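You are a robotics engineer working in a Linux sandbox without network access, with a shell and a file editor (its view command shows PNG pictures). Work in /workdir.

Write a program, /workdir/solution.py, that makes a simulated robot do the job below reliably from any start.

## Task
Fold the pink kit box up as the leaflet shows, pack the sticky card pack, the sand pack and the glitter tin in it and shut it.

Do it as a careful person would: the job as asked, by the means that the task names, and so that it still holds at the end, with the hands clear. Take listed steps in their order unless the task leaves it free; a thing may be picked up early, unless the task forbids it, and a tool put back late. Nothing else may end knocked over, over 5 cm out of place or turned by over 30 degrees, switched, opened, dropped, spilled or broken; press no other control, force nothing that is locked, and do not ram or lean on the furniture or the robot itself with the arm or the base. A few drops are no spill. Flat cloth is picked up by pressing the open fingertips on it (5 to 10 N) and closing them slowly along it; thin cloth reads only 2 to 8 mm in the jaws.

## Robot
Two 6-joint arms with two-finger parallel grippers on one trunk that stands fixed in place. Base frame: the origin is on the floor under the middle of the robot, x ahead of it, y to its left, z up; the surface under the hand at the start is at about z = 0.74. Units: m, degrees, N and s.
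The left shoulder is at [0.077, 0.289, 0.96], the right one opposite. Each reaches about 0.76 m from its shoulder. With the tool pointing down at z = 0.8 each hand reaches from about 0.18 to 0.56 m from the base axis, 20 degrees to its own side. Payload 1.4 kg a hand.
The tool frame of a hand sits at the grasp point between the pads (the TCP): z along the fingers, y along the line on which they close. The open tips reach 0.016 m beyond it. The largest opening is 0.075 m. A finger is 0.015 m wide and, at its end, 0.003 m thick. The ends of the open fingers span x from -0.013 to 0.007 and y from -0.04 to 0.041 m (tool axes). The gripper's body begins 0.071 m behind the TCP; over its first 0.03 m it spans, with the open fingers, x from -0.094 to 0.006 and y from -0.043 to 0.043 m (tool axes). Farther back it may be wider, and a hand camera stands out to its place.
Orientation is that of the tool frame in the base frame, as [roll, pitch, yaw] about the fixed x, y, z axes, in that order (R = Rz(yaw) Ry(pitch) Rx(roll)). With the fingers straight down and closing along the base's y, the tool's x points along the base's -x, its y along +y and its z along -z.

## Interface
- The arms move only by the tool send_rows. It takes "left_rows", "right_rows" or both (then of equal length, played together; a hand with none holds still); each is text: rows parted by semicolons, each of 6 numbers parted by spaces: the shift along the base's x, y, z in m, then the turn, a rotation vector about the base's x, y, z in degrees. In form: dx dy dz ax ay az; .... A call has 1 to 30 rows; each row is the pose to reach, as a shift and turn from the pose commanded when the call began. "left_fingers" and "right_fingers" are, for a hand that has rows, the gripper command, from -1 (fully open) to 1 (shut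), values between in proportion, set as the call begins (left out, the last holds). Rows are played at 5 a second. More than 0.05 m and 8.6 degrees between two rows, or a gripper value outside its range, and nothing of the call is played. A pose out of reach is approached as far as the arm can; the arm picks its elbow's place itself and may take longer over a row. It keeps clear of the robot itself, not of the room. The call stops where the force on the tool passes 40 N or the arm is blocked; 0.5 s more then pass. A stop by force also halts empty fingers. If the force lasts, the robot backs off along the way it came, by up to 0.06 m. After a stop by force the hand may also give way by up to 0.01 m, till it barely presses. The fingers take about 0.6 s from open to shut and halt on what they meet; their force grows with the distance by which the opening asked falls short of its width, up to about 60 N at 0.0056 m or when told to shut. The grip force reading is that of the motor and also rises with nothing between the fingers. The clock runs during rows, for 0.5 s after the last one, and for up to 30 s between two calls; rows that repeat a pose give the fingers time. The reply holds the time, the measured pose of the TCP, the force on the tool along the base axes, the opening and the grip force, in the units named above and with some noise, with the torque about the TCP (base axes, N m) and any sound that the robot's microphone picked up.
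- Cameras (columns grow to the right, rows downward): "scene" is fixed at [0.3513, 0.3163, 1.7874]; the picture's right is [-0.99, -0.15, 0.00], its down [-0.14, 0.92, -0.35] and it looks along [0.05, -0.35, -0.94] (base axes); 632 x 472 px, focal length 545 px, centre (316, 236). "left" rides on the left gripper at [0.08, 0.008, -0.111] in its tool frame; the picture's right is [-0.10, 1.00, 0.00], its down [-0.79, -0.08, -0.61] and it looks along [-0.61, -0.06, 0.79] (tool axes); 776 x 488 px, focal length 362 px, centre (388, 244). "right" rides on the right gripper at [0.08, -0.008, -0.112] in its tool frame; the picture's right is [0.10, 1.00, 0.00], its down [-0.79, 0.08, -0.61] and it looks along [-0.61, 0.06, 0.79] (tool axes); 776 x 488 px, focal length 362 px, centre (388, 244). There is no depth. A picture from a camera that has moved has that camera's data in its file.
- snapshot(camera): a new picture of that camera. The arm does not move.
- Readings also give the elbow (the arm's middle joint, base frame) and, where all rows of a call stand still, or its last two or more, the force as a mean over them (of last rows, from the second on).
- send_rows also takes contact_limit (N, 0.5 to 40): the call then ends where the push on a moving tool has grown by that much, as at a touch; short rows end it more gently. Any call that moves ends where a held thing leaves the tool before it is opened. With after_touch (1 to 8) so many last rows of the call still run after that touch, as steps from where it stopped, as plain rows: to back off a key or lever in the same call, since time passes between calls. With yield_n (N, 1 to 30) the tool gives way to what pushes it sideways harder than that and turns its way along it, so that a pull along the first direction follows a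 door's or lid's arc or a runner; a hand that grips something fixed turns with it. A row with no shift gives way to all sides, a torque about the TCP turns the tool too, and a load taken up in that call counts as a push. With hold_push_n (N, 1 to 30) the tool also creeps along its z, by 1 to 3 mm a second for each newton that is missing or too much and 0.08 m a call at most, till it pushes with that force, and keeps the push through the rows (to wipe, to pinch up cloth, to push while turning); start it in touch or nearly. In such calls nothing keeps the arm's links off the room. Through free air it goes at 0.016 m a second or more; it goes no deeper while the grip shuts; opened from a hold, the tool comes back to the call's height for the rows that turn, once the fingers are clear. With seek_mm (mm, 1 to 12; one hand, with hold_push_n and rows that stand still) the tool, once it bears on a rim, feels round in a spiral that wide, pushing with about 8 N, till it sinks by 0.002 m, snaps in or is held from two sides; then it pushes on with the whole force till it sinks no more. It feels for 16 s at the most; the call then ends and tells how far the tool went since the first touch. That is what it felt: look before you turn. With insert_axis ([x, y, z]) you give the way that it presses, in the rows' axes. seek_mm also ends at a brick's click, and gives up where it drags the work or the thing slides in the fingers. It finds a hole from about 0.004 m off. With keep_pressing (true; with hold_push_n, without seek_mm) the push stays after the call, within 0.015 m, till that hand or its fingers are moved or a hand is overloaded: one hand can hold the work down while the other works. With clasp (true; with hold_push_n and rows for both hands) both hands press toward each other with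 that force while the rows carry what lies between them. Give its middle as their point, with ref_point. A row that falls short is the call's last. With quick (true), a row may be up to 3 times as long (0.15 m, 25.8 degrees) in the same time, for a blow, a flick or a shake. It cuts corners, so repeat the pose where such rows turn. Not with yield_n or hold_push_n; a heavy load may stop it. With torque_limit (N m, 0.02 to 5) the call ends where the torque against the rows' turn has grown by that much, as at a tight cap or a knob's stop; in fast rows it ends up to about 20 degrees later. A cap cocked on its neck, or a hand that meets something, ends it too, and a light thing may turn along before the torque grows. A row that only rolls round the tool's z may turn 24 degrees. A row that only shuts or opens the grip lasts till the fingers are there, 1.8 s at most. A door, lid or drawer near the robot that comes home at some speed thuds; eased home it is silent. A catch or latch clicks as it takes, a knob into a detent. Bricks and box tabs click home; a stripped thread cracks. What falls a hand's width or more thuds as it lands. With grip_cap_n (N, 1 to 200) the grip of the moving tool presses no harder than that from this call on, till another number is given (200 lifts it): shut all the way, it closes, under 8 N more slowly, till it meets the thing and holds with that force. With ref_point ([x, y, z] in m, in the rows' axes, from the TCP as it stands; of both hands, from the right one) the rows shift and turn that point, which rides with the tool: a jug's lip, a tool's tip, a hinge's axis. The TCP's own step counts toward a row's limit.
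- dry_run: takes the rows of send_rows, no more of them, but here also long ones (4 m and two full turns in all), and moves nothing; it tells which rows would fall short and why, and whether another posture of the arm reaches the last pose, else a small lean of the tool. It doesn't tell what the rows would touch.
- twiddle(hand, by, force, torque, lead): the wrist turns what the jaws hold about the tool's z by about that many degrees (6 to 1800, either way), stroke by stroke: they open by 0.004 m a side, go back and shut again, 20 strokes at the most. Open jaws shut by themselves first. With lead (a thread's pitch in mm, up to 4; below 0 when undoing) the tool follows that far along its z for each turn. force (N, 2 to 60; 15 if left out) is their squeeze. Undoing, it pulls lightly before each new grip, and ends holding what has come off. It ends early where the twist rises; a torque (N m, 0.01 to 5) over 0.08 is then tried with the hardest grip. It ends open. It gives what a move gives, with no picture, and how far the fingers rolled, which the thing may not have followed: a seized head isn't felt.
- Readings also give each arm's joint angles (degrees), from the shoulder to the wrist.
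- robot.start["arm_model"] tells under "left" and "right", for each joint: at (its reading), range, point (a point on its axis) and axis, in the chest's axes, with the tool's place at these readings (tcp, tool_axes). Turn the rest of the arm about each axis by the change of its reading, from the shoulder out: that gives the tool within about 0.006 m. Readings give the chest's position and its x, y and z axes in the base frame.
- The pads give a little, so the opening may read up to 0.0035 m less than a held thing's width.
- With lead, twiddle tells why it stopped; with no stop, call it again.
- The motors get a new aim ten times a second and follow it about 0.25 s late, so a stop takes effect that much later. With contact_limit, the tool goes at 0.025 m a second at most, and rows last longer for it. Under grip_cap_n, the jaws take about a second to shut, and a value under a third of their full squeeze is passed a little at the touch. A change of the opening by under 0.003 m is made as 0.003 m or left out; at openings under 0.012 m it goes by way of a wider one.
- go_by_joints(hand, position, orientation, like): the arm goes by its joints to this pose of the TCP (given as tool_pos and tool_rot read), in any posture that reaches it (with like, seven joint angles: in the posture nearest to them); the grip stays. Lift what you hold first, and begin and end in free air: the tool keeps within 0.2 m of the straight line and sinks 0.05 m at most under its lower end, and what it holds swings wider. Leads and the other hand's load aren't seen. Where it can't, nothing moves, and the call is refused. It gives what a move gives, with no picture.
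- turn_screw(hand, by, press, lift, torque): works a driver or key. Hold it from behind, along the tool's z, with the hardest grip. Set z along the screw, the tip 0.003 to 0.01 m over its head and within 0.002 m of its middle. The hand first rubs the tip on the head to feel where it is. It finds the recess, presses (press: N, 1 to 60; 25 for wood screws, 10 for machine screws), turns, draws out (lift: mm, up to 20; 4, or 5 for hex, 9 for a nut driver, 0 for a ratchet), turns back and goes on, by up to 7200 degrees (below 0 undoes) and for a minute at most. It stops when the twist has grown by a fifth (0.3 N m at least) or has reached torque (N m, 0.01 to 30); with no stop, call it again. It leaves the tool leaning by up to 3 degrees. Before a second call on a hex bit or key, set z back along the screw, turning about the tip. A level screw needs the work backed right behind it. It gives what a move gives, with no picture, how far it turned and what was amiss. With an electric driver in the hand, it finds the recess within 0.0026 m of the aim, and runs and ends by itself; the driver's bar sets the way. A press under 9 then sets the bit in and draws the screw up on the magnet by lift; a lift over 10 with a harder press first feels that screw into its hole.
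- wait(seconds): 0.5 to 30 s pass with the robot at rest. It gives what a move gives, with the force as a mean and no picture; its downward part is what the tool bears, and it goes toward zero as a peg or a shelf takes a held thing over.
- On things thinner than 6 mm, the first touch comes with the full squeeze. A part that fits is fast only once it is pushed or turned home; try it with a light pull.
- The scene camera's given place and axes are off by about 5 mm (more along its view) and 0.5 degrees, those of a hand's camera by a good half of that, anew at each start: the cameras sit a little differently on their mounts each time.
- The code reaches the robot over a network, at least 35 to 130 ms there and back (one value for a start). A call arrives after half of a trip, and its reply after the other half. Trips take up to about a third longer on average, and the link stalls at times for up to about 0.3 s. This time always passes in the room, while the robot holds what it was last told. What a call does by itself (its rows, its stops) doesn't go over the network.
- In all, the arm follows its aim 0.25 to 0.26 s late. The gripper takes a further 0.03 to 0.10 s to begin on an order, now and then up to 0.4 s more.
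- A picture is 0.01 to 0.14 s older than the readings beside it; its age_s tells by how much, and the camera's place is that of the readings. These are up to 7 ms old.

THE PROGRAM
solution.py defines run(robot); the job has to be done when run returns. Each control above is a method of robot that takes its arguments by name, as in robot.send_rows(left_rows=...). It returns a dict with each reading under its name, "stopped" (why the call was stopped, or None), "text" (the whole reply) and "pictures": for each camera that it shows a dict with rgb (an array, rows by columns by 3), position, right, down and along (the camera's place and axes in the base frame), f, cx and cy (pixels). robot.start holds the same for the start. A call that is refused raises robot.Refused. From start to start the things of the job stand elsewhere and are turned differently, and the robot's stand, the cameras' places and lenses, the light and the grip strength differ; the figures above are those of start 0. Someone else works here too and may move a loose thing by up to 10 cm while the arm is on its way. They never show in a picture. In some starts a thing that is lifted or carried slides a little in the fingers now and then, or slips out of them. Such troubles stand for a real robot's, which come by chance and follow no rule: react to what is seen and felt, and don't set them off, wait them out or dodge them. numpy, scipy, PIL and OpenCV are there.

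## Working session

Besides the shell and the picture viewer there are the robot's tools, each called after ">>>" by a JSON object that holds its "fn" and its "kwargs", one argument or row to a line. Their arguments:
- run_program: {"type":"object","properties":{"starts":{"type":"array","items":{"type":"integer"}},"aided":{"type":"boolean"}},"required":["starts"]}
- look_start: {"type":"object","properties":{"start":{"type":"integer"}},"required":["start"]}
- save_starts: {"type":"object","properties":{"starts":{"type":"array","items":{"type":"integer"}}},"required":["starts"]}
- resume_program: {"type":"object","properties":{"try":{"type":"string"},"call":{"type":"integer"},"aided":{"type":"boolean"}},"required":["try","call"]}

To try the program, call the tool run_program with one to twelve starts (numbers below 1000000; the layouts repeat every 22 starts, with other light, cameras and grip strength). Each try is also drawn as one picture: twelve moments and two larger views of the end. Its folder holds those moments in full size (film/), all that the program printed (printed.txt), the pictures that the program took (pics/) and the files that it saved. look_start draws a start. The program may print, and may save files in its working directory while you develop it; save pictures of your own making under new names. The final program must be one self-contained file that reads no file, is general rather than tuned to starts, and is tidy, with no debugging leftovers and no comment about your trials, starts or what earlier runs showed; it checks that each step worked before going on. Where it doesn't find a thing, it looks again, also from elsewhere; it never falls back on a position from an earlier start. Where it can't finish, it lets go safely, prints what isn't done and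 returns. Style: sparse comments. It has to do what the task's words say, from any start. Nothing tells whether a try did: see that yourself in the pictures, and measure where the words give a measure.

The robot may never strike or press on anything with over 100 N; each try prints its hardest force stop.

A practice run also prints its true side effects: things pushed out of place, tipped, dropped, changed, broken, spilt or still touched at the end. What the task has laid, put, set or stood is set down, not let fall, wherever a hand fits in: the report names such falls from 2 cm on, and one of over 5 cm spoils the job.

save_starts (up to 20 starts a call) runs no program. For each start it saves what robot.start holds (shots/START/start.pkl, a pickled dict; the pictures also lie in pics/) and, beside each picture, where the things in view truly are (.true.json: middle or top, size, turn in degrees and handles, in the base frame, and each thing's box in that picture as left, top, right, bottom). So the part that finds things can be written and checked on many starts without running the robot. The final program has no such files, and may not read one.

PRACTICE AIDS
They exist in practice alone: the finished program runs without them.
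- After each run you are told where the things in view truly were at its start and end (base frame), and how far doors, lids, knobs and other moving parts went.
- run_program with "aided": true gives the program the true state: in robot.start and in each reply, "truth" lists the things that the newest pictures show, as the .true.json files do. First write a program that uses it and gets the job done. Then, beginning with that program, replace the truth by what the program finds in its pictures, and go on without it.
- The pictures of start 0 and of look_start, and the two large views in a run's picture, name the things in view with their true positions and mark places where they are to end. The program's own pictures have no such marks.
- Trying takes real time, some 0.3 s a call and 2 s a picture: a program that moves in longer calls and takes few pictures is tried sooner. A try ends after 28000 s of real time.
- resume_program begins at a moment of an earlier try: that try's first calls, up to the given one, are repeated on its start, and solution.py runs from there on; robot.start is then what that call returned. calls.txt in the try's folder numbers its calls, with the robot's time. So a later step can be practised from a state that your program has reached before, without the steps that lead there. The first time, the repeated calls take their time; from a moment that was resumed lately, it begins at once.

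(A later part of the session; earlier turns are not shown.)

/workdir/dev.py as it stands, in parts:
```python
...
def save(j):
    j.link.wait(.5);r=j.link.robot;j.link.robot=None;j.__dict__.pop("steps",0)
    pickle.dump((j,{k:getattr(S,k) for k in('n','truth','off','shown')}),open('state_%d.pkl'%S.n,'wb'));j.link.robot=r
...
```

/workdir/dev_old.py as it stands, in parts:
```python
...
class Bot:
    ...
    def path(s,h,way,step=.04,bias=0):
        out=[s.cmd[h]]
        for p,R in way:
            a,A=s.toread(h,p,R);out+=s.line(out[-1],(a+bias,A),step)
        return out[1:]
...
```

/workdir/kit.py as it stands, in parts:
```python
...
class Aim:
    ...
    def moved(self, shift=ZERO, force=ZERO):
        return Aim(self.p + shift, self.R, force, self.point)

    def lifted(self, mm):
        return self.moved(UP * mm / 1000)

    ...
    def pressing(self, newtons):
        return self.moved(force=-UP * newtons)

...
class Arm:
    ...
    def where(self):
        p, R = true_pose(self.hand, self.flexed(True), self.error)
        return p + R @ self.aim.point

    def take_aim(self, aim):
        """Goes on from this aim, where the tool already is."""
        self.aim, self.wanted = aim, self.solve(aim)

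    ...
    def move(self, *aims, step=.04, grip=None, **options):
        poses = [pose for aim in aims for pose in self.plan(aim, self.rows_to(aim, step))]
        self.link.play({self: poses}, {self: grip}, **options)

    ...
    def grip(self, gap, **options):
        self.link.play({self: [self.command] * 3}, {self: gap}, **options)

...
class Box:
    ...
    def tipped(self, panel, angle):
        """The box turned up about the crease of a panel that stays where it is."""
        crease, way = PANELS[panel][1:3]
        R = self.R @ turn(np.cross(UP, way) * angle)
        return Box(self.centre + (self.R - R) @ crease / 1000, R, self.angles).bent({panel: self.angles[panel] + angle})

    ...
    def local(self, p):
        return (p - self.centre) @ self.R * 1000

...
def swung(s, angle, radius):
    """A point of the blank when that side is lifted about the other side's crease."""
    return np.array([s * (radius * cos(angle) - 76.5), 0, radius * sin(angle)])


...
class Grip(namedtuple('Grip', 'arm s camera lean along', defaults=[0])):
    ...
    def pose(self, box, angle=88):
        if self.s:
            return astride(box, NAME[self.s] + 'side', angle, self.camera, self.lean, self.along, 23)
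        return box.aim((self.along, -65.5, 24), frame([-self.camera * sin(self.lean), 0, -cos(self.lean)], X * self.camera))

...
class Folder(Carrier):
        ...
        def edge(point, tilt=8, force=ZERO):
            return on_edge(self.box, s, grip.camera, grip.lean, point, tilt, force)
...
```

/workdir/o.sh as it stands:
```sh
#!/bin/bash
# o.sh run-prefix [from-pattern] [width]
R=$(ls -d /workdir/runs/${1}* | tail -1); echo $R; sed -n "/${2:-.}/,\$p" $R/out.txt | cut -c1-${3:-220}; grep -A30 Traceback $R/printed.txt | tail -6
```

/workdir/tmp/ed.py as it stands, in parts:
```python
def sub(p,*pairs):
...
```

>>> {"fn": "resume_program", "kwargs": {
  "try": "075_start10",
  "call": 158,
  "aided": true
}}

```text
start 10: the program ran to its end; ended at 295 s after 51 calls; force stops 0; side effects: kit box right side is still touched; picture: runs/076_start10/film.png
truly, at the start (base frame, m): pink kit box middle [0.395, -0.048, 0.741], turned 69.0 degrees; sticky card pack middle [0.284, -0.226, 0.748], turned 124.0 degrees; pink kit box inside top [0.393, -0.048, 0.743], turned 69.0 degrees; sand pack middle [0.308, 0.267, 0.749], turned -37.0 degrees; glitter tin middle [0.645, 0.271, 0.749], turned -159.0 degrees; pink kit box left back ear middle [0.274, -0.107, 0.741], turned to 0.0 degrees (shut 90.0, open 0.0); pink kit box left side middle [0.359, -0.141, 0.741], turned to -0.0 degrees (shut 90.0, open 0.0); pink kit box right back ear middle [0.346, 0.077, 0.741], turned to 0.0 degrees (shut 90.0, open 0.0); pink kit box right lid wing middle [0.259, 0.1, 0.741], turned to 0.0 degrees (shut 90.0, open 0.0); pink kit box back wall middle [0.31, -0.015, 0.741], turned to -0.0 degrees (shut 90.0, open 0.0); pink kit box left lid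 wing middle [0.194, -0.065, 0.741], turned to 0.0 degrees (shut 90.0, open 0.0); pink kit box lid middle [0.229, 0.017, 0.741], turned to -0.0 degrees (shut 90.0, open 0.0); pink kit box right side middle [0.431, 0.044, 0.741], turned to -0.0 degrees (shut 90.0, open 0.0); pink kit box left front ear middle [0.447, -0.175, 0.741], turned to -0.0 degrees (shut 90.0, open 0.0); pink kit box front wall middle [0.481, -0.082, 0.741], turned to -0.0 degrees (shut 90.0, open 0.0); pink kit box wall top middle [0.505, -0.091, 0.741], turned to -0.0 degrees (shut 90.0, open 0.0)
truly, at the end (base frame, m): pink kit box middle [0.395, -0.049, 0.742], turned 69.0 degrees; sticky card pack middle [0.338, -0.454, 0.748], turned 124.0 degrees; pink kit box inside top [0.394, -0.048, 0.743], turned 69.0 degrees; sand pack middle [0.299, 0.388, 0.749], turned -36.0 degrees; glitter tin middle [0.406, 0.378, 0.749], turned -160.0 degrees; pink kit box right side middle [0.431, 0.044, 0.741], turned to -0.0 degrees (shut 90.0, open 0.0); pink kit box left side middle [0.359, -0.141, 0.742], turned to 1.2 degrees (shut 90.0, open 0.0); pink kit box right back ear middle [0.346, 0.077, 0.742], turned to 0.1 degrees (shut 90.0, open 0.0); pink kit box right front ear middle [0.519, 0.01, 0.742], turned to 0.0 degrees (shut 90.0, open 0.0); pink kit box left front ear middle [0.447, -0.175, 0.742], turned to -0.1 degrees (shut 90.0, open 0.0); pink kit box left back ear middle [0.275, -0.108, 0.742], turned to -0.0 degrees (shut 90.0, open 0.0); pink kit box back wall middle [0.31, -0.015, 0.741], turned to -0.0 degrees (shut 90.0, open 0.0); pink kit box front wall middle [0.481, -0.082, 0.742], turned to 0.9 degrees (shut 90.0, open 0.0); pink kit box wall top middle [0.505, -0.091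, 0.742], turned to -0.0 degrees (shut 90.0, open 0.0); pink kit box right lid wing middle [0.259, 0.1, 0.742], turned to 0.7 degrees (shut 90.0, open 0.0); pink kit box inner wall middle [0.529, -0.1, 0.743], turned to -0.0 degrees (shut 90.0, open 0.0)
truly, parts that move: pink kit box left back ear turns from 90 (shut) to 0 (open) degrees: 0 at the start, 0 to 0 on the way, -0 at the end; pink kit box left side turns from 90 (shut) to 0 (open) degrees: -0 at the start, -0 to 2.3 on the way, 1.2 at the end; pink kit box right back ear turns from 90 (shut) to 0 (open) degrees: 0 at the start, 0 to 0.1 on the way, 0.1 at the end; pink kit box right lid wing turns from 90 (shut) to 0 (open) degrees: 0 at the start, 0 to 0.7 on the way, 0.7 at the end; pink kit box back wall turns from 90 (shut) to 0 (open) degrees: -0 at the start, -0 to 2.7 on the way, -0 at the end; pink kit box left lid wing turns from 90 (shut) to 0 (open) degrees: 0 at the start, 0 to 0 on the way, 0 at the end; pink kit box lid turns from 90 (shut) to 0 (open) degrees: -0 at the start, -0 to -0 on the way, -0 at the end; pink kit box right side turns from 90 (shut) to 0 (open) degrees: -0 at the start, -0 to 9.2 on the way, -0 at the end
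```

```bash
cd /workdir && ./o.sh 076 | grep -v "^#.*together"; ls runs/076*/pics
```

```text
/workdir/runs/076_start10
13.309555090239224 (-1, 1, 0, 0) right [93.   0.   1.2]
#160 look l 0.92 moved[-2 5] -0.3 err[0 1] -1  
A
#167 look r 0.89 moved[-1 0] 1.0 err[1 2] 0  
   landed [-128.    -0.     0.4] tip [-129.5    0.6    0.1] aim [-128.    -0.    -4.7] F [ 1.   0.2 -8. ] ls -0.0 rs -0.0 tilt 0.0
#173  R e[-14 2 1] F[4 0 1] g75.0 q[23 37 110 29 86 42] miss[-0.2 -0.2  0.4  1.6  1.9 -0.7]
   in tip [-126.6    1.7    0.6] aim [-113.    -0.     0.1] F [4.1 0.2 0.6] ls -0.0 rs -0.0 tilt 0.0
   lift 0.0 tip [-121.6    2.6    1.7] aim [-126.6   -0.     0.4] F [ 5.4 -1.5 -5.3] ls -0.0 rs -0.0 tilt 0.0
   lift 0.6 tip [-120.3    2.6    4. ] aim [-126.6    0.     2.4] F [ 5.3 -1.5 -5. ] ls -0.0 rs 0.4 tilt 0.0
   lift 1.2 tip [-120.6    2.4    5.7] aim [-126.5   -0.     4.5] F [ 5.4 -1.6 -2.4] ls 0.0 rs 1.0 tilt 1.0
#179  L e[0 0 0] F[-3 0 -19] g0.0 R e[6 2 1] F[6 -1 -4] g75.0 BOX=[395 -48 744 69 2]
   lift 2.0 tip [-120.5    1.8    8.4] aim [-126.5    0.     7.3] F [ 5.6 -1.1 -4.3] ls 0.0 rs 1.8 tilt 2.0
#181  L e[0 0 0] F[-3 0 -19] g0.0 R e[6 2 1] F[6 -1 -5] g75.0 rs=3
   lift 3.2 tip [-120.5    1.9   12.7] aim [-126.3    0.    11.4] F [ 5.8 -0.9 -5.4] ls 0.3 rs 2.9 tilt 3.0
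#182  L e[0 0 0] F[-3 0 -19] g0.0 R e[6 2 1] F[6 -1 -6] g75.0 BOX=[395 -48 747 69 4]
   lift 4.6 tip [-120.2    1.7   17.2] aim [-125.9    0.    16.2] F [ 6.  -0.6 -6.3] ls 0.7 rs 4.1 tilt 4.0
#183  L e[0 0 0] F[-3 0 -19] g0.0 R e[6 2 0] F[6 -1 -1] g75.0 BOX=[395 -48 750 69 6] bw=2 rs=6
   lift 7.0 tip [-119.5    1.9   24.8] aim [-125.1   -0.    24.4] F [ 5.9 -1.  -1.4] ls 1.4 rs 6.4 tilt 6.0
#184  L e[0 0 0] F[-3 0 -19] g0.0 R e[6 2 1] F[6 -1 -3] g75.0 BOX=[396 -48 754 69 9] ls=2 rs=9
   lift 10.0 tip [-117.8    1.5   35.5] aim [-123.6   -0.    34.7] F [ 6.1 -0.7 -3. ] ls 2.3 rs 9.2 tilt 9.0
#185  L e[0 0 0] F[0 0 -19] g0.0 R e[4 0 -2] F[-2 -1 2] g75.0 BOX=[395 -49 742 69 0] bw=0 rs=0
B
#187 look r 0.89 moved[2 -3] -0.4 err[3 -1] -0  
#191 land:1273 R e[-2 0 6] F[1 2 -17] g74.8
   landed [-128.     0.     1.1] tip [-129.8    0.1    0.8] aim [-128.     0.    -4.7] F [  1.5   1.7 -17.2] ls 1.2 rs -0.0 tilt 0.0
   in 2 tip [-122.2   -0.1    1.2] aim [-121.     0.     1.1] F [ 1.5 -0.5 -4. ] ls 1.0 rs -0.0 tilt 0.0
   in 4 tip [-122.7   -0.1    1.4] aim [-121.     0.     1.1] F [ 4.  -0.1 -4.6] ls 0.8 rs -0.0 tilt 0.0
   in 6 tip [-122.5    0.7    1.8] aim [-121.     0.     1.1] F [ 5.7 -0.6 -4.9] ls 0.8 rs -0.0 tilt 0.0
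   in 8 tip [-122.7    0.9    1.9] aim [-121.     0.     1.1] F [ 7.7 -0.8 -4.4] ls 0.8 rs 0.0 tilt 0.0
   in 10 tip [-123.     1.2    2.3] aim [-121.     0.     1.1] F [ 9.8 -0.9 -5.2] ls 0.8 rs 0.1 tilt 0.0
   lift 0.0 tip [-122.4    0.6    2.6] aim [-123.     0.     1.1] F [ 6.7 -0.8 -7.3] ls 0.8 rs 0.1 tilt 0.0
   lift 0.6 tip [-122.6    0.5    4.2] aim [-123.    -0.     3.2] F [ 6.9 -0.7 -5.4] ls 0.8 rs 0.6 tilt 1.0
   lift 1.2 tip [-122.6    0.5    5.9] aim [-123.     0.     5.3] F [ 7.  -0.8 -3.7] ls 0.8 rs 1.0 tilt 1.0
   lift 2.0 tip [-122.5   -0.1    7.2] aim [-122.9    0.     8. ] F [ 6.9 -0.5 -2.5] ls 0.8 rs 1.5 tilt 1.0
#205  L e[0 0 0] F[-3 1 -15] g0.0 R e[1 0 -2] F[7 -1 2] g75.0 BOX=[395 -48 745 69 3] rs=2
   lift 3.2 tip [-122.     0.3   10.5] aim [-122.7    0.    12.1] F [ 6.6 -1.   1.7] ls 0.8 rs 2.5 tilt 3.0
   lift 4.6 tip [-121.6    0.2   15.1] aim [-122.4   -0.    17. ] F [ 6.6 -0.6 -1.9] ls 0.8 rs 3.8 tilt 4.0
#207  L e[0 0 0] F[-3 1 -15] g0.0 R e[0 0 -1] F[7 0 -3] g75.0 BOX=[396 -48 750 69 6] rs=6
   lift 7.0 tip [-121.1    0.2   24.1] aim [-121.5    0.    25.2] F [ 7.1 -0.3 -3.2] ls 1.2 rs 6.4 tilt 6.0
#208  L e[0 0 0] F[-3 1 -15] g0.0 R e[0 0 -1] F[7 0 -3] g75.0 BOX=[396 -48 754 69 9] bw=3 rs=9
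   lift 10.0 tip [-119.6   -0.3   34.3] aim [-120.    -0.    35.4] F [ 7.3 -0.  -3.5] ls 2.1 rs 9.1 tilt 9.0
#209  L e[1 0 0] F[0 1 -15] g0.0 R e[2 -3 0] F[0 1 -4] g75.0 BOX=[395 -49 742 69 0] bw=0 rs=0
LEFT None
END t=295 real=73 calls=209 lbe=-0 ls=1 bw=-0 llw=0 l=-0 lfe=-0 fw=1 rbe=0 rs=-0 wt=-0 rlw=1 rfe=0 iw=-0 lf=-0
190_left.json
190_left.png
198_right.json
198_right.png
203_right.json
203_right.png
205_right.json
205_right.png
207_right.json
207_right.png
211_right.json
211_right.png
219_right.json
219_right.png
224_right.json
224_right.png
230_right.json
230_right.png
232_right.json
232_right.png
236_right.json
236_right.png
```

```bash
cd /workdir && cat tmp/ed.py; python3 - <<'X'
import sys;sys.path.insert(0,'tmp')
from ed import sub
sub('g_fold','''        arm.move(landed.lifted(-.3).moved(self.box.R[:, 0] * s * -.015), step=.003)
        touch = np.array([self.box.local(arm.where())[0], 0, self.box.local(landed.p)[2]])
        arm.take_aim(edge(touch, force=-3 * s * X))
''','''        inwards = -s * self.box.R[:, 0]
        arm.move(*[landed.moved(inwards * .007, inwards * push - 2.5 * UP) for push in (2, 4, 6, 8, 8)], step=.003)
        touch = np.array([self.box.local(arm.where())[0], 0, self.box.local(landed.p)[2]])
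        arm.take_aim(edge(touch, force=-8 * s * X - 2.5 * UP))
''','''        arm.move(*[edge(swung(s, *at), 40) for at in ((8, 222), (1, 215), (1, 182), (10, 178), (20, 178), (31, 178))], step=.02)
''','''        arm.move(*[edge(swung(s, angle, radius), 40, UP * angle / 8)
                   for angle, radius in ((8, 222), (1, 215), (1, 182), (10, 178), (20, 178), (31, 178))], step=.02)
''','''        arm.move(grip.pose(flat.tipped(opposite, 34), 12), step=.012, grip=0)
''','''        arm.move(grip.pose(flat.tipped(opposite, 34), 12).pressing(-4), step=.012, grip=0)
''')
X
./o.sh 075_start0 "fold_front" 240 | head -70
```

```text
def sub(p,*pairs):
    p='/workdir/src/'+p if '/' not in p else p
    s=open(p).read()
    for a,b in zip(pairs[::2],pairs[1::2]):
        if isinstance(a,tuple): i=s.index(a[0]);k=s.index(a[1],i) if a[1] else len(s);s=s[:i]+b+s[k:]
        else:
            assert s.count(a)==1,(p,a,s.count(a));s=s.replace(a,b)
    open(p,'w').write(s)
/workdir/runs/075_start0
=== #376 fold_front  t=562 real=705 [432 -23 -179]
!!! FAILED no hand can bring the box to its place fold_front:1680>bring:1511>stroke:1497>strokes:1450
#379 look slr 0.99 moved[3 -1] -0.1 err[-2 -1] 0  
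=== #380 fold_front  t=564 real=708 [429 -22 -179]
#382 look r 0.98 moved[-1 0] -0.4 err[-2 0] -0  
#383 take:1482>fold_front R e[8 2 0] F[-2 -1 -2] g30.0
#387 grip:383>pinch R e[1 1 -3] F[0 1 5] g2.1 BOX=[434 -17 742 -179 0]
#390 look l 0.99 moved[3 1] -0.0 err[0 0] -0  
#391 lift_under:1655>raise_front R e[-3 -4 1] F[1 3 3] g2.1 BOX=[437 -14 767 -179 13] rs=75
#392 lift_under:1656>raise_front L e[3 0 -1] F[-2 0 1] g0.0 BOX=[433 -16 766 -179 13]
#396 lift_under:1659>raise_front R e[2 0 -3] F[1 2 -1] g2.1 BOX=[434 -18 742 -179 0] fw=8 wt=4 iw=3 rs=88
#397 raise_front:1674>fold_front L e[4 3 2] F[-1 2 0] g0.0 lfe=89 ls=85 fw=86 wt=7 iw=6 rfe=89
#399 look lr 0.90 moved[-1 1] -0.2 err[-2 -1] -1 rfe-9  
#400 roll_in:1690>fold_front L e[1 6 3] F[1 1 2] g0.0 fw=89
#401 roll_in:1690>fold_front L e[4 5 2] F[-1 3 -1] g10.9 wt=10 iw=8
#402 roll_in:1690>fold_front L e[3 5 4] F[0 3 -5] g23.0 lfe=91 fw=91 wt=18 iw=12
#403 roll_in:1690>fold_front L e[3 0 4] F[-2 8 -8] g34.0 lfe=95 wt=22 rfe=97
#404 roll_in:1690>fold_front L e[3 1 -1] F[-1 4 -7] g45.5 wt=44
#405 roll_in:1690>fold_front L e[2 1 -3] F[0 1 -7] g45.3 wt=65 rfe=91
#406 roll_in:1690>fold_front L e[2 -1 -3] F[0 2 -9] g39.0 lfe=97 ls=88 wt=81
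#407 roll_in:1690>fold_front L e[3 0 -1] F[0 2 -9] g36.3 wt=88 iw=16
#408 roll_in:1690>fold_front L e[3 0 -4] F[0 0 -2] g32.6 lfe=90 fw=88 iw=37
#409 roll_in:1690>fold_front L e[2 1 -4] F[-1 -1 1] g27.6 wt=91 iw=50
#410 roll_in:1690>fold_front L e[3 1 -1] F[-1 1 -1] g22.6 iw=62
#411 roll_in:1690>fold_front L e[2 1 2] F[-1 2 -4] g16.2 wt=72 iw=93
#412 roll_in:1692>fold_front L e[1 1 3] F[-1 0 -6] g13.3 iw=97 STOP row 3 (left hand): the held thing left the tool
#414 roll_in:1692>fold_front L e[0 0 2] F[0 1 -7] g12.2 iw=100
#415 roll_in:1692>fold_front L e[1 -1 1] F[-1 1 -7] g8.8 wt=69 iw=111
#416 roll_in:1692>fold_front L e[-1 1 -7] F[0 -1 -2] g15.9 wt=72 iw=99
#418 grip:383>release L e[-2 2 -3] F[0 -1 5] g30.1 iw=87
#419 release:1289>roll_in L e[-5 1 -4] F[2 0 2] g30.0 lfe=84 fw=52 wt=50 iw=58 rfe=86
#420 release:1287>roll_in R e[2 1 -2] F[1 2 9] g2.1 ls=86
#421 grip:383>release R e[1 0 -2] F[1 2 7] g26.1 rfe=84 rs=86
#427 look slr 0.99 moved[-3 0] 0.3 err[-4 1] -0 iw+9 rfe-5 fw-4  
=== #428 fold_front  t=618 real=807 [431 -24 -179]
halted
END t=618 real=807 calls=428 lfe=84 ls=86 fw=51 wt=50 iw=58 lbe=91 bw=-0 rfe=84 llw=1 rs=86 l=0 rbe=91 rlw=1 lf=0Traceback (most recent call last):
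  File "<stdin>", line 3, in <module>
  File "/workdir/tmp/ed.py", line 3, in sub
    s=open(p).read()
      ~~~~^^^
FileNotFoundError: [Errno 2] No such file or directory: '/workdir/src/g_fold'
```

```bash
cd /workdir && ./o.sh 075_start17 "fold_front" 240 | head -80;  ./o.sh 075_start5 "fold_front" 240 | head -70
```

```text
/workdir/runs/075_start17
=== #381 fold_front  t=598 real=743 [419 -14 -179]
#383 look r 0.96 moved[4 2] -0.3 err[0 3] -1 rfe+5  
#384 take:1482>fold_front R e[6 7 -1] F[-1 -3 0] g30.0
#391 look l 0.98 moved[4 -2] -0.5 err[3 1] -1 rfe+4  
#392 lift_under:1655>raise_front R e[-4 -4 2] F[0 0 -4] g2.1 BOX=[420 -10 766 -179 12] rs=75
#393 lift_under:1656>raise_front L e[3 0 1] F[-1 1 0] g0.0 BOX=[417 -12 764 -179 13]
#396 lift_under:1658>raise_front L e[4 0 -2] F[-2 0 0] g0.0 BOX=[417 -16 763 -180 13]
#397 lift_under:1659>raise_front R e[3 1 -1] F[0 1 -4] g2.1 BOX=[417 -16 742 -180 0] fw=7 wt=4 iw=3 rs=88
#398 raise_front:1674>fold_front L e[2 3 2] F[0 1 -1] g0.0 lfe=89 ls=83 fw=84 wt=7 iw=6 rfe=89
#400 look lr 0.90 moved[-1 4] 0.3 err[0 0] 0 iw+4 lfe-7 ls+4  
#401 roll_in:1690>fold_front L e[1 8 6] F[0 0 1] g0.0 fw=90
#402 roll_in:1690>fold_front L e[2 5 2] F[0 2 -1] g10.8 lfe=91 wt=12 iw=9
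#403 roll_in:1690>fold_front L e[2 5 5] F[0 2 -5] g23.1 wt=18 iw=13 rfe=91
#404 roll_in:1690>fold_front L e[2 2 11] F[-1 10 -12] g33.3 lfe=103 fw=92 wt=22 iw=7 rfe=117
#405 roll_in:1690>fold_front L e[2 2 24] F[-1 14 -20] g44.4 q[15 46 102 10 31 25] miss[-0.7 -0.6 -0.3  0.5 -4.9  1.6] lfe=106 rfe=132
#406 roll_in:1690>fold_front L e[2 5 28] F[-1 14 -25] g44.4 q[17 45 99 18 40 24] miss[-0.8 -0.9 -0.4  0.8 -5.5  1.2] lfe=110 wt=29 rfe=149
#407 roll_in:1690>fold_front L e[3 6 26] F[-1 12 -28] g39.6 q[20 44 94 26 49 24] miss[-0.9 -1.  -0.5  1.4 -5.1  0.7] wt=39
#408 roll_in:1690>fold_front L e[5 6 20] F[-1 9 -27] g36.0 q[23 46 89 35 60 25] miss[-0.6 -0.8 -0.5  1.9 -3.9  0.9] wt=50 rfe=142
#409 roll_in:1690>fold_front L e[5 7 18] F[-1 6 -24] g31.5 q[27 48 82 43 70 27] miss[-0.4 -1.3 -0.2  1.6 -3.   1.1] lfe=104 wt=63 rfe=127
#410 roll_in:1690>fold_front L e[5 6 17] F[0 3 -25] g27.6 q[30 52 72 53 81 29] miss[-0.3 -1.3 -0.3  1.6 -2.8  0.9] wt=70 iw=11 rfe=112
#411 roll_in:1690>fold_front L e[5 7 19] F[0 2 -27] g22.5 q[32 55 67 59 86 31] miss[-0.1 -1.4 -0.8  2.1 -2.4  0.9] ls=88 wt=82 iw=5 rfe=104
#412 roll_in:1690>fold_front L e[5 6 21] F[0 3 -26] g16.8 q[32 55 67 58 86 30] miss[-0.1 -1.7 -0.9  2.5 -2.1  0.9] rfe=102
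#413 roll_in:1692>fold_front L e[5 7 22] F[0 1 -31] g13.8 q[31 54 68 57 86 30] miss[-0.1 -1.7 -1.   2.5 -2.3  0.9] lfe=101
#414 roll_in:1692>fold_front L e[5 6 22] F[0 2 -32] g10.8 q[31 54 68 57 86 30] miss[-0.2 -1.8 -0.7  2.4 -2.2  0.7] lfe=98 wt=84
#415 roll_in:1692>fold_front L e[6 5 22] F[0 2 -36] g9.0 q[31 54 68 58 86 30] miss[-0.1 -1.6 -0.9  2.7 -2.2  0.5]
#416 roll_in:1692>fold_front L e[6 5 22] F[0 2 -34] g15.6 q[31 54 69 57 86 30] miss[-0.1 -1.8 -0.6  2.5 -2.1  0.4] lfe=93 fw=86 wt=89 rfe=96
#417 release:1287>roll_in L e[5 3 22] F[0 2 -21] g15.6 q[31 54 69 58 86 30] miss[-0.2 -2.2 -0.4  2.6 -1.7  0.4] lfe=90 fw=83 rfe=93
#418 grip:383>release L e[4 3 23] F[1 2 -26] g28.8 q[31 54 68 58 86 29] miss[-0.2 -1.8 -1.   3.  -1.8  0.2] fw=79 iw=12 rfe=89
#419 release:1289>roll_in L e[-2 3 1] F[1 -1 -6] g29.7 wt=64 iw=3
#420 release:1287>roll_in R e[2 3 0] F[-1 -2 -2] g2.1 lfe=88 fw=76
#421 grip:383>release R e[1 1 0] F[0 1 4] g26.1 BOX=[417 -19 741 180 0]
#422 release:1289>roll_in R e[-5 -1 2] F[1 0 -1] g26.1 fw=73
#423 go:1230>rest L e[1 0 0] F[-1 -1 -2] g29.7 BOX=[416 -26 742 180 0] lfe=84 fw=53 wt=51 rfe=86
#427 look slr 0.97 moved[-5 12] -0.3 err[-6 2] -0 iw+11 wt-10  
=== #428 fold_front  t=655 real=842 [417 -29 180]
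#430 look r 0.98 moved[5 -1] -0.2 err[-1 1] -0 iw+11 wt-9  
#431 take:1482>fold_front R e[5 7 -4] F[0 -1 5] g30.0
#438 look l 1.00 moved[4 -1] -0.1 err[3 1] -1 wt-9 iw+11  
#439 raise_front:1674>fold_front L e[5 4 2] F[-2 0 2] g0.0 ls=85 fw=66 wt=54
#441 look lr 0.95 moved[-4 1] 0.4 err[0 1] -0 iw+13 wt-12 lfe-5  
#442 roll_in:1690>fold_front L e[2 8 5] F[0 -1 2] g0.0
#443 roll_in:1690>fold_front L e[2 8 4] F[0 -1 -1] g10.8 wt=68
#444 roll_in:1690>fold_front L e[2 8 3] F[0 -2 -3] g22.8 wt=89 iw=6
#445 roll_in:1690>fold_front L e[2 9 11] F[0 -2 -9] g33.0 q[17 47 102 6 32 27] miss[ 0.7 -0.  -0.2 -1.2 -2.1  1.6] lfe=93 ls=87 wt=94 iw=8 rfe=94
#446 roll_in:1690>fold_front L e[3 12 26] F[0 0 -18] g43.5 q[17 48 101 7 31 28] miss[ 0.4  0.  -0.7 -1.7 -5.7  2.4] lfe=99 fw=72 rfe=99
#447 roll_in:1690>fold_front L e[3 16 29] F[0 0 -21] g43.8 q[19 46 98 14 39 26] miss[ 0.2 -0.3 -0.3 -2.3 -6.9  1.9] lfe=102 fw=75 rfe=103
#448 roll_in:1690>fold_front L e[3 20 29] F[-1 -1 -22] g39.3 q[22 46 93 23 47 26] miss[ 0.1 -0.5 -0.2 -2.  -7.3  1.4] lfe=104 fw=78 rfe=107
#449 roll_in:1690>fold_front L e[3 23 27] F[-1 0 -23] g35.1 q[25 47 87 31 56 27] miss[-0.  -0.7  0.  -2.  -7.6  1.7] ls=89 fw=81 wt=92 rfe=110
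#450 roll_in:1690>fold_front L e[4 27 24] F[-1 0 -24] g31.2 q[28 49 79 41 66 29] miss[ 0.1 -0.7 -0.7 -0.9 -7.3  1.8] lfe=97 fw=83 rfe=113 rs=90
#451 roll_in:1690>fold_front L e[4 27 22] F[0 -1 -28] g26.4 q[32 54 69 52 76 31] miss[ 0.  -0.9 -0.8 -0.5 -7.   1.3] lfe=92
#452 roll_in:1690>fold_front L e[4 26 21] F[-1 -2 -26] g21.9 q[33 57 63 58 82 32] miss[ 0.3 -1.1 -1.1  0.  -5.8  1.4] lfe=89
#453 roll_in:1690>fold_front L e[4 25 24] F[-1 -1 -24] g15.3 q[33 56 64 57 82 32] miss[ 0.3 -1.8 -0.9  0.2 -5.6  1.6]
#454 roll_in:1692>fold_front L e[4 26 22] F[-1 -4 -24] g15.3 q[33 56 66 56 82 32] miss[ 0.3 -1.7 -0.5 -0.2 -6.   1.7] iw=11
#455 roll_in:1692>fold_front L e[5 24 22] F[-1 -3 -29] g10.5 q[33 56 65 57 82 32] miss[ 0.2 -1.5 -0.8  0.3 -5.7  1.5]
#456 roll_in:1692>fold_front L e[5 23 21] F[-1 -2 -29] g6.9 q[33 56 66 57 82 31] miss[ 0.1 -1.6 -0.4  0.1 -5.5  1.3]
#457 roll_in:1692>fold_front L e[5 26 22] F[-1 -3 -31] g15.0 q[33 56 65 56 82 32] miss[ 0.1 -1.5 -0.6 -0.1 -6.3  1.5] fw=81 rfe=110
#458 release:1287>roll_in L e[3 26 26] F[0 -3 -23] g15.3 q[33 56 65 57 82 31] miss[ 0.1 -2.  -0.8  0.2 -6.2  1.4]
#459 grip:383>release L e[3 30 27] F[0 -4 -26] g29.4 q[33 56 65 57 81 32] miss[ 0.2 -2.  -1.1  0.  -6.8  1.7] fw=76 rfe=105
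#460 release:1289>roll_in L e[-1 2 -2] F[0 -1 0] g30.3 lfe=85 ls=86 fw=55 wt=66 iw=3 rfe=86
#461 release:1287>roll_in R e[1 -3 0] F[1 3 5] g2.1 wt=62 rs=88
#462 grip:383>release R e[3 -2 -1] F[0 2 3] g26.1 wt=59
#464 go:1230>rest L e[0 0 -1] F[1 -2 6] g30.3 BOX=[416 -29 742 180 0] fw=53 wt=54
#468 look slr 0.98 moved[-5 4] -0.5 err[-6 2] -1 iw+13 wt-11  
=== #469 fold_front  t=705 real=930 [417 -32 179]
halted
END t=705 real=930 calls=469 lfe=84 ls=86 fw=53 wt=54 iw=2 lbe=89 bw=-0 rfe=86 rs=86 llw=1 l=0 lf=0 rlw=1 rbe=90
/workdir/runs/075_start5
=== #332 fold_front  t=522 real=659 [424 -14 -180]
#334 look r 0.99 moved[5 0] -0.3 err[1 2] 1  
#342 look l 0.94 moved[1 -1] -0.1 err[2 0] -0  
#343 lift_under:1655>raise_front R e[-3 -2 1] F[1 1 2] g2.0 BOX=[425 -12 765 180 12] rs=75
#344 lift_under:1656>raise_front L e[4 1 1] F[-2 0 1] g0.0 BOX=[422 -14 763 180 13]
#347 lift_under:1658>raise_front L e[6 -1 -1] F[-2 1 0] g0.0 BOX=[422 -17 763 179 13]
#348 lift_under:1659>raise_front R e[3 1 0] F[-1 0 -8] g2.0 BOX=[423 -16 742 179 0] rs=88 fw=7 wt=4 iw=3
#349 raise_front:1674>fold_front L e[3 2 2] F[-1 2 0] g0.0 rfe=89 fw=83 wt=7 iw=6 lfe=88
#351 look lr 0.93 moved[2 4] -0.1 err[1 -1] 1  
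#352 roll_in:1690>fold_front L e[2 6 3] F[0 0 2] g0.0 fw=89
#353 roll_in:1690>fold_front L e[3 4 3] F[-1 3 -1] g10.8 wt=10 lfe=91
#354 roll_in:1690>fold_front L e[4 5 3] F[-1 2 -3] g23.2 wt=18 iw=13
#355 roll_in:1690>fold_front L e[4 1 3] F[-2 7 -7] g34.2 rfe=106 fw=91 wt=22 lfe=100
#356 roll_in:1690>fold_front L e[3 1 -2] F[-1 2 -6] g45.8 ls=84 wt=44
#357 roll_in:1690>fold_front L e[2 1 -2] F[0 0 -6] g45.6 rfe=98 wt=62
#358 roll_in:1690>fold_front L e[2 -1 -3] F[0 -1 -7] g40.8 ls=88 rfe=90 wt=79
#359 roll_in:1690>fold_front L e[3 -1 -3] F[-1 0 -6] g37.2 ls=90 wt=90 lfe=96
#360 roll_in:1690>fold_front L e[3 1 0] F[-1 1 -7] g32.2 wt=94 iw=21 lfe=93
#361 roll_in:1690>fold_front L e[3 1 0] F[-1 0 -4] g27.6 wt=96 iw=36
#362 roll_in:1690>fold_front L e[4 0 1] F[-1 0 -4] g21.0 iw=53
#363 roll_in:1690>fold_front L e[3 1 5] F[-1 2 -8] g17.0 wt=92 iw=67 lfe=90
#364 roll_in:1692>fold_front L e[2 2 6] F[-1 0 -16] g16.4 iw=70
#365 roll_in:1692>fold_front L e[2 2 5] F[0 1 -13] g15.2 wt=86 iw=76
#366 roll_in:1692>fold_front L e[3 2 5] F[-1 1 -11] g14.6 wt=84 iw=80
#367 roll_in:1692>fold_front L e[1 2 -4] F[0 -1 -3] g17.6 fw=88
#369 grip:383>release L e[-1 2 0] F[0 0 -2] g29.6 wt=81 iw=71
#370 release:1289>roll_in L e[-2 1 -2] F[1 -1 3] g29.6 ls=86 rfe=86 fw=52 wt=53 iw=44 lfe=84
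#372 grip:383>release R e[1 -1 0] F[0 1 2] g26.0 rs=85
#378 look slr 0.94 moved[-10 1] -0.8 err[-7 3] -0 iw+53 rfe-85  
=== #379 fold_front  t=578 real=755 [425 -18 179]
#381 look r 0.68 moved[8 -2] -0.1 err[1 1] -0 rfe-85 iw+52  
#387 look l 0.77 moved[0 -1] -0.1 err[1 0] 1 iw+52 rfe-85  
#388 raise_front:1667>fold_front L e[2 1 1] F[-1 3 2] g61.8 rs=87 rfe=91 fw=91 lfe=95
#389 roll_in:1690>fold_front L e[-1 -1 -5] F[1 -2 -2] g37.0 BOX=[427 -19 741 176 0] fw=86 wt=62 iw=59 lfe=89
#390 roll_in:1690>fold_front L e[0 1 -4] F[0 -2 1] g32.0 wt=67 iw=63
#391 roll_in:1690>fold_front L e[0 2 -4] F[0 -2 2] g27.2 wt=75 iw=68
#392 roll_in:1690>fold_front L e[1 3 -1] F[-1 0 0] g22.6 ls=88 fw=88 iw=76
#393 roll_in:1690>fold_front L e[0 1 1] F[0 2 -4] g15.2 wt=78 iw=90
#394 roll_in:1692>fold_front L e[-1 4 3] F[0 -1 -2] g14.0 STOP row 3 (left hand): the held thing left the tool
#396 roll_in:1692>fold_front L e[-1 3 2] F[0 0 -8] g13.2 wt=76 iw=94
#397 roll_in:1692>fold_front L e[0 1 0] F[0 0 -6] g9.2 wt=74 iw=107
#398 roll_in:1692>fold_front L e[0 -3 -6] F[0 0 0] g16.4 wt=76 iw=103
#400 grip:383>release L e[-4 -1 -2] F[1 0 1] g30.4 BOX=[425 -16 742 178 1]
#409 look slr 0.95 moved[-7 4] -0.0 err[-6 3] 1 wt-16 rs-5  
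=== #410 press_tabs  t=620 real=823 [424 -20 179]
#412 look l 0.90 moved[6 -5] -0.7 err[0 -2] -0 wt-16 rs-4  
#413 land:1271>press_tabs L e[6 -4 -3] F[-2 1 5] g0.0
#416 land:1273>press_tabs L e[2 0 3] F[0 0 -3] g0.0 wt=81 iw=98 HEARD click, click
#421 look slr 0.99 moved[-2 4] 0.6 err[-1 2] 0  
=== #422 raise_back  t=636 real=836 [420 -19 178]
#424 look l 0.98 moved[1 -2] -0.7 err[0 0] -0  
#431 carry:1457>stroke L e[1 -1 -2] F[0 0 -1] g8.8 BOX=[418 -12 751 179 1]
#432 settle:380>carry L e[0 0 -1] F[0 0 -1] g8.8 BOX=[421 -14 752 -180 0]
#434 carry:1460>stroke L e[0 -1 1] F[0 1 -7] g8.8 BOX=[421 -13 742 180 0] fw=90
#437 look r 1.00 moved[4 3] 0.1 err[3 4] 0  
#438 lift_under:1655>raise_back L e[-2 0 -2] F[1 0 -2] g8.8 BOX=[422 -13 772 179 1]
#439 lift_under:1656>raise_back R e[3 -2 1] F[-1 0 -1] g0.0 BOX=[419 -11 772 179 1]
#442 lift_under:1658>raise_back R e[5 1 -3] F[-3 -3 -1] g0.0 BOX=[421 -4 771 180 2]
#443 lift_under:1659>raise_back L e[1 -7 0] F[0 2 -8] g8.8 BOX=[422 -5 741 180 0] l=4
#445 raise_back:1728 R e[-1 1 -2] F[1 0 2] g0.0 bw=34
#453 look slr 0.98 moved[-6 -12] -0.2 err[-3 -1] -0  
=== #454 fold_wings  t=685 real=909 [418 -6 180]
#456 look l 0.98 moved[4 0] -0.6 err[0 -1] -1  
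#463 carry:1457>stroke L e[-2 -1 -2] F[4 -1 12] g8.8 BOX=[490 -11 747 148 1]
#464 settle:380>carry L e[2 -1 -3] F[1 1 2] g8.8 BOX=[484 -8 746 147 1]
#465 settle:380>carry L e[3 0 -4] F[1 0 6] g8.8 BOX=[483 -7 743 147 1] l=2
#466 carry:1460>stroke L e[1 -1 -1] F[1 0 4] g8.8 BOX=[486 -9 742 147 0]
#469 look r 0.93 moved[0 2] 0.1 err[1 1] 1  
#474 grip:383>pinch R e[0 0 0] F[0 -1 -1] g2.0 llw=20
```

```bash
cd /workdir && sed -i "s#p='/workdir/src/'+p if '/' not in p else p#p='/workdir/src/'+p+('' if p.endswith('.py') else '.py') if '/' not in p else p#" tmp/ed.py; python3 - <<'X'
import sys;sys.path.insert(0,'tmp')
from ed import sub
sub('g_fold','''        arm.move(landed.lifted(-.3).moved(self.box.R[:, 0] * s * -.015), step=.003)
        touch = np.array([self.box.local(arm.where())[0], 0, self.box.local(landed.p)[2]])
        arm.take_aim(edge(touch, force=-3 * s * X))
''','''        inwards = -s * self.box.R[:, 0]
        arm.move(*[landed.moved(inwards * .007, inwards * push - 2.5 * UP) for push in (2, 4, 6, 8, 8)], step=.003)
        touch = np.array([self.box.local(arm.where())[0], 0, self.box.local(landed.p)[2]])
        arm.take_aim(edge(touch, force=-8 * s * X - 2.5 * UP))
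''','''        arm.move(*[edge(swung(s, *at), 40) for at in ((8, 222), (1, 215), (1, 182), (10, 178), (20, 178), (31, 178))], step=.02)
''','''        arm.move(*[edge(swung(s, angle, radius), 40, UP * angle / 8)
                   for angle, radius in ((8, 222), (1, 215), (1, 182), (10, 178), (20, 178), (31, 178))], step=.02)
''','''        arm.move(grip.pose(flat.tipped(opposite, 34), 12), step=.012, grip=0)
''','''        arm.move(grip.pose(flat.tipped(opposite, 34), 12).pressing(-4), step=.012, grip=0)
''')
X
grep -n "" runs/075_start17/calls.txt | sed -n 398,408p | cut -c1-200
cat > solution.py <<'X'
def run(robot):
    for c in ('left','right','scene'): robot.snapshot(camera=c)
X
```

```text
398:398 619.6 s send_rows
399:399 619.7 s snapshot
400:400 619.8 s snapshot
401:401 621.2 s send_rows
402:402 622.7 s send_rows
403:403 623.8 s send_rows
404:404 624.8 s send_rows
405:405 625.8 s send_rows
406:406 626.9 s send_rows
407:407 628.0 s send_rows
408:408 629.1 s send_rows
```

>>> {"fn": "resume_program", "kwargs": {
  "try": "075_start17",
  "call": 405,
  "aided": true
}}

```text
start 17: the program ran to its end; ended at 626 s after 3 calls; force stops 0; side effects: kit box roll is still touched; kit box inner is still touched; kit box right side is still touched; picture: runs/077_start17/film.png
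truly, at the start (base frame, m): pink kit box middle [0.483, -0.165, 0.741], turned -11.0 degrees; sticky card pack middle [0.376, -0.447, 0.748], turned -148.0 degrees; pink kit box inside top [0.483, -0.163, 0.743], turned -11.0 degrees; sand pack middle [0.451, 0.235, 0.749], turned -87.0 degrees; glitter tin middle [0.524, 0.25, 0.749], turned -32.0 degrees; pink kit box left front ear middle [0.367, -0.238, 0.741], turned to -0.0 degrees (shut 90.0, open 0.0); pink kit box left side middle [0.386, -0.145, 0.741], turned to -0.0 degrees (shut 90.0, open 0.0); pink kit box front wall middle [0.465, -0.255, 0.741], turned to -0.0 degrees (shut 90.0, open 0.0); pink kit box wall top middle [0.46, -0.28, 0.741], turned to -0.0 degrees (shut 90.0, open 0.0); pink kit box inner wall middle [0.455, -0.305, 0.741], turned to 0.0 degrees (shut 90.0, open 0.0); pink kit box left back ear middle [0.404, -0.056, 0.741], turned to 0.0 degrees (shut 90.0, open 0.0); pink kit box left lid wing middle [0.432, 0.03, 0.741], turned to 0.0 degrees (shut 90.0, open 0.0); pink kit box back wall middle [0.501, -0.075, 0.741], turned to -0.0 degrees (shut 90.0, open 0.0); pink kit box right front ear middle [0.562, -0.277, 0.741], turned to -0.0 degrees (shut 90.0, open 0.0); pink kit box right side middle [0.58, -0.184, 0.741], turned to -0.0 degrees (shut 90.0, open 0.0); pink kit box lid middle [0.518, 0.01, 0.741], turned to 0.0 degrees (shut 90.0, open 0.0)
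truly, at the end (base frame, m): pink kit box middle [0.417, -0.016, 0.741], turned 180.0 degrees; sticky card pack middle [0.376, -0.447, 0.748], turned -148.0 degrees; pink kit box inside top [0.417, -0.018, 0.743], turned 180.0 degrees; pink kit box inner wall middle [0.418, 0.037, 0.812], turned to 5.7 degrees (shut 90.0, open 0.0); pink kit box wall top middle [0.418, 0.05, 0.79], turned to 22.4 degrees (shut 90.0, open 0.0); pink kit box right back ear middle [0.365, -0.082, 0.765], turned to 90.0 degrees (shut 90.0, open 0.0); pink kit box right side middle [0.34, -0.016, 0.764], turned to 87.7 degrees (shut 90.0, open 0.0); pink kit box front wall middle [0.418, 0.052, 0.764], turned to 92.4 degrees (shut 90.0, open 0.0); pink kit box left front ear middle [0.47, 0.041, 0.767], turned to 107.7 degrees (shut 90.0, open 0.0); pink kit box right front ear middle [0.358, 0.028, 0.765], turned to 140.5 degrees (shut 90.0, open 0.0); pink kit box back wall middle [0.417, -0.108, 0.742], turned to 0.0 degrees (shut 90.0, open 0.0); pink kit box left side middle [0.497, -0.016, 0.764], turned to 82.5 degrees (shut 90.0, open 0.0); pink kit box left back ear middle [0.472, -0.082, 0.767], turned to 89.2 degrees (shut 90.0, open 0.0); pink kit box right lid wing middle [0.328, -0.197, 0.742], turned to 0.8 degrees (shut 90.0, open 0.0); pink kit box lid middle [0.417, -0.194, 0.742], turned to -0.0 degrees (shut 90.0, open 0.0); pink kit box left lid wing middle [0.506, -0.197, 0.742], turned to 1.4 degrees (shut 90.0, open 0.0)
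truly, parts that move: pink kit box left front ear turns from 90 (shut) to 0 (open) degrees: -0 at the start, -33.9 to 144.4 on the way, 107.7 at the end; pink kit box left side turns from 90 (shut) to 0 (open) degrees: -0 at the start, -0 to 150.1 on the way, 82.5 at the end; pink kit box front wall turns from 90 (shut) to 0 (open) degrees: -0 at the start, -0 to 92.4 on the way, 92.4 at the end; pink kit box wall top turns from 90 (shut) to 0 (open) degrees: -0 at the start, -0 to 22.7 on the way, 22.4 at the end; pink kit box inner wall turns from 90 (shut) to 0 (open) degrees: 0 at the start, 0 to 12.8 on the way, 5.7 at the end; pink kit box left back ear turns from 90 (shut) to 0 (open) degrees: 0 at the start, -34.4 to 158.6 on the way, 89.2 at the end; pink kit box left lid wing turns from 90 (shut) to 0 (open) degrees: 0 at the start, 0 to 3.8 on the way, 1.4 at the end; pink kit box back wall turns from 90 (shut) to 0 (open) degrees: -0 at the start, -0.5 to 8.9 on the way, 0 at the end
```

```bash
cd /workdir && ls runs/077*/ runs/077*/pics runs/077*/film
```

```text
runs/077_start17/:
calls.txt
film
film.png
pics
printed.txt
solution.py

runs/077_start17/film:
00_0s.png
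01_22s.png
02_56s.png
03_81s.png
04_124s.png
05_154s.png
06_215s.png
07_271s.png
08_373s.png
09_466s.png
10_615s.png
11_626s.png

runs/077_start17/pics:
456_left.json
456_left.png
457_right.json
457_right.png
458_scene.json
458_scene.png
```

```bash
cd /workdir && python3 -c "
from PIL import Image
a=Image.open('runs/077_start17/pics/456_left.png');b=Image.open('runs/077_start17/pics/457_right.png')
c=Image.new('RGB',(776*2,488));c.paste(a,(0,0));c.paste(b,(776,0));c.save('tmp/a.png')"
```

```text
(no output)
```

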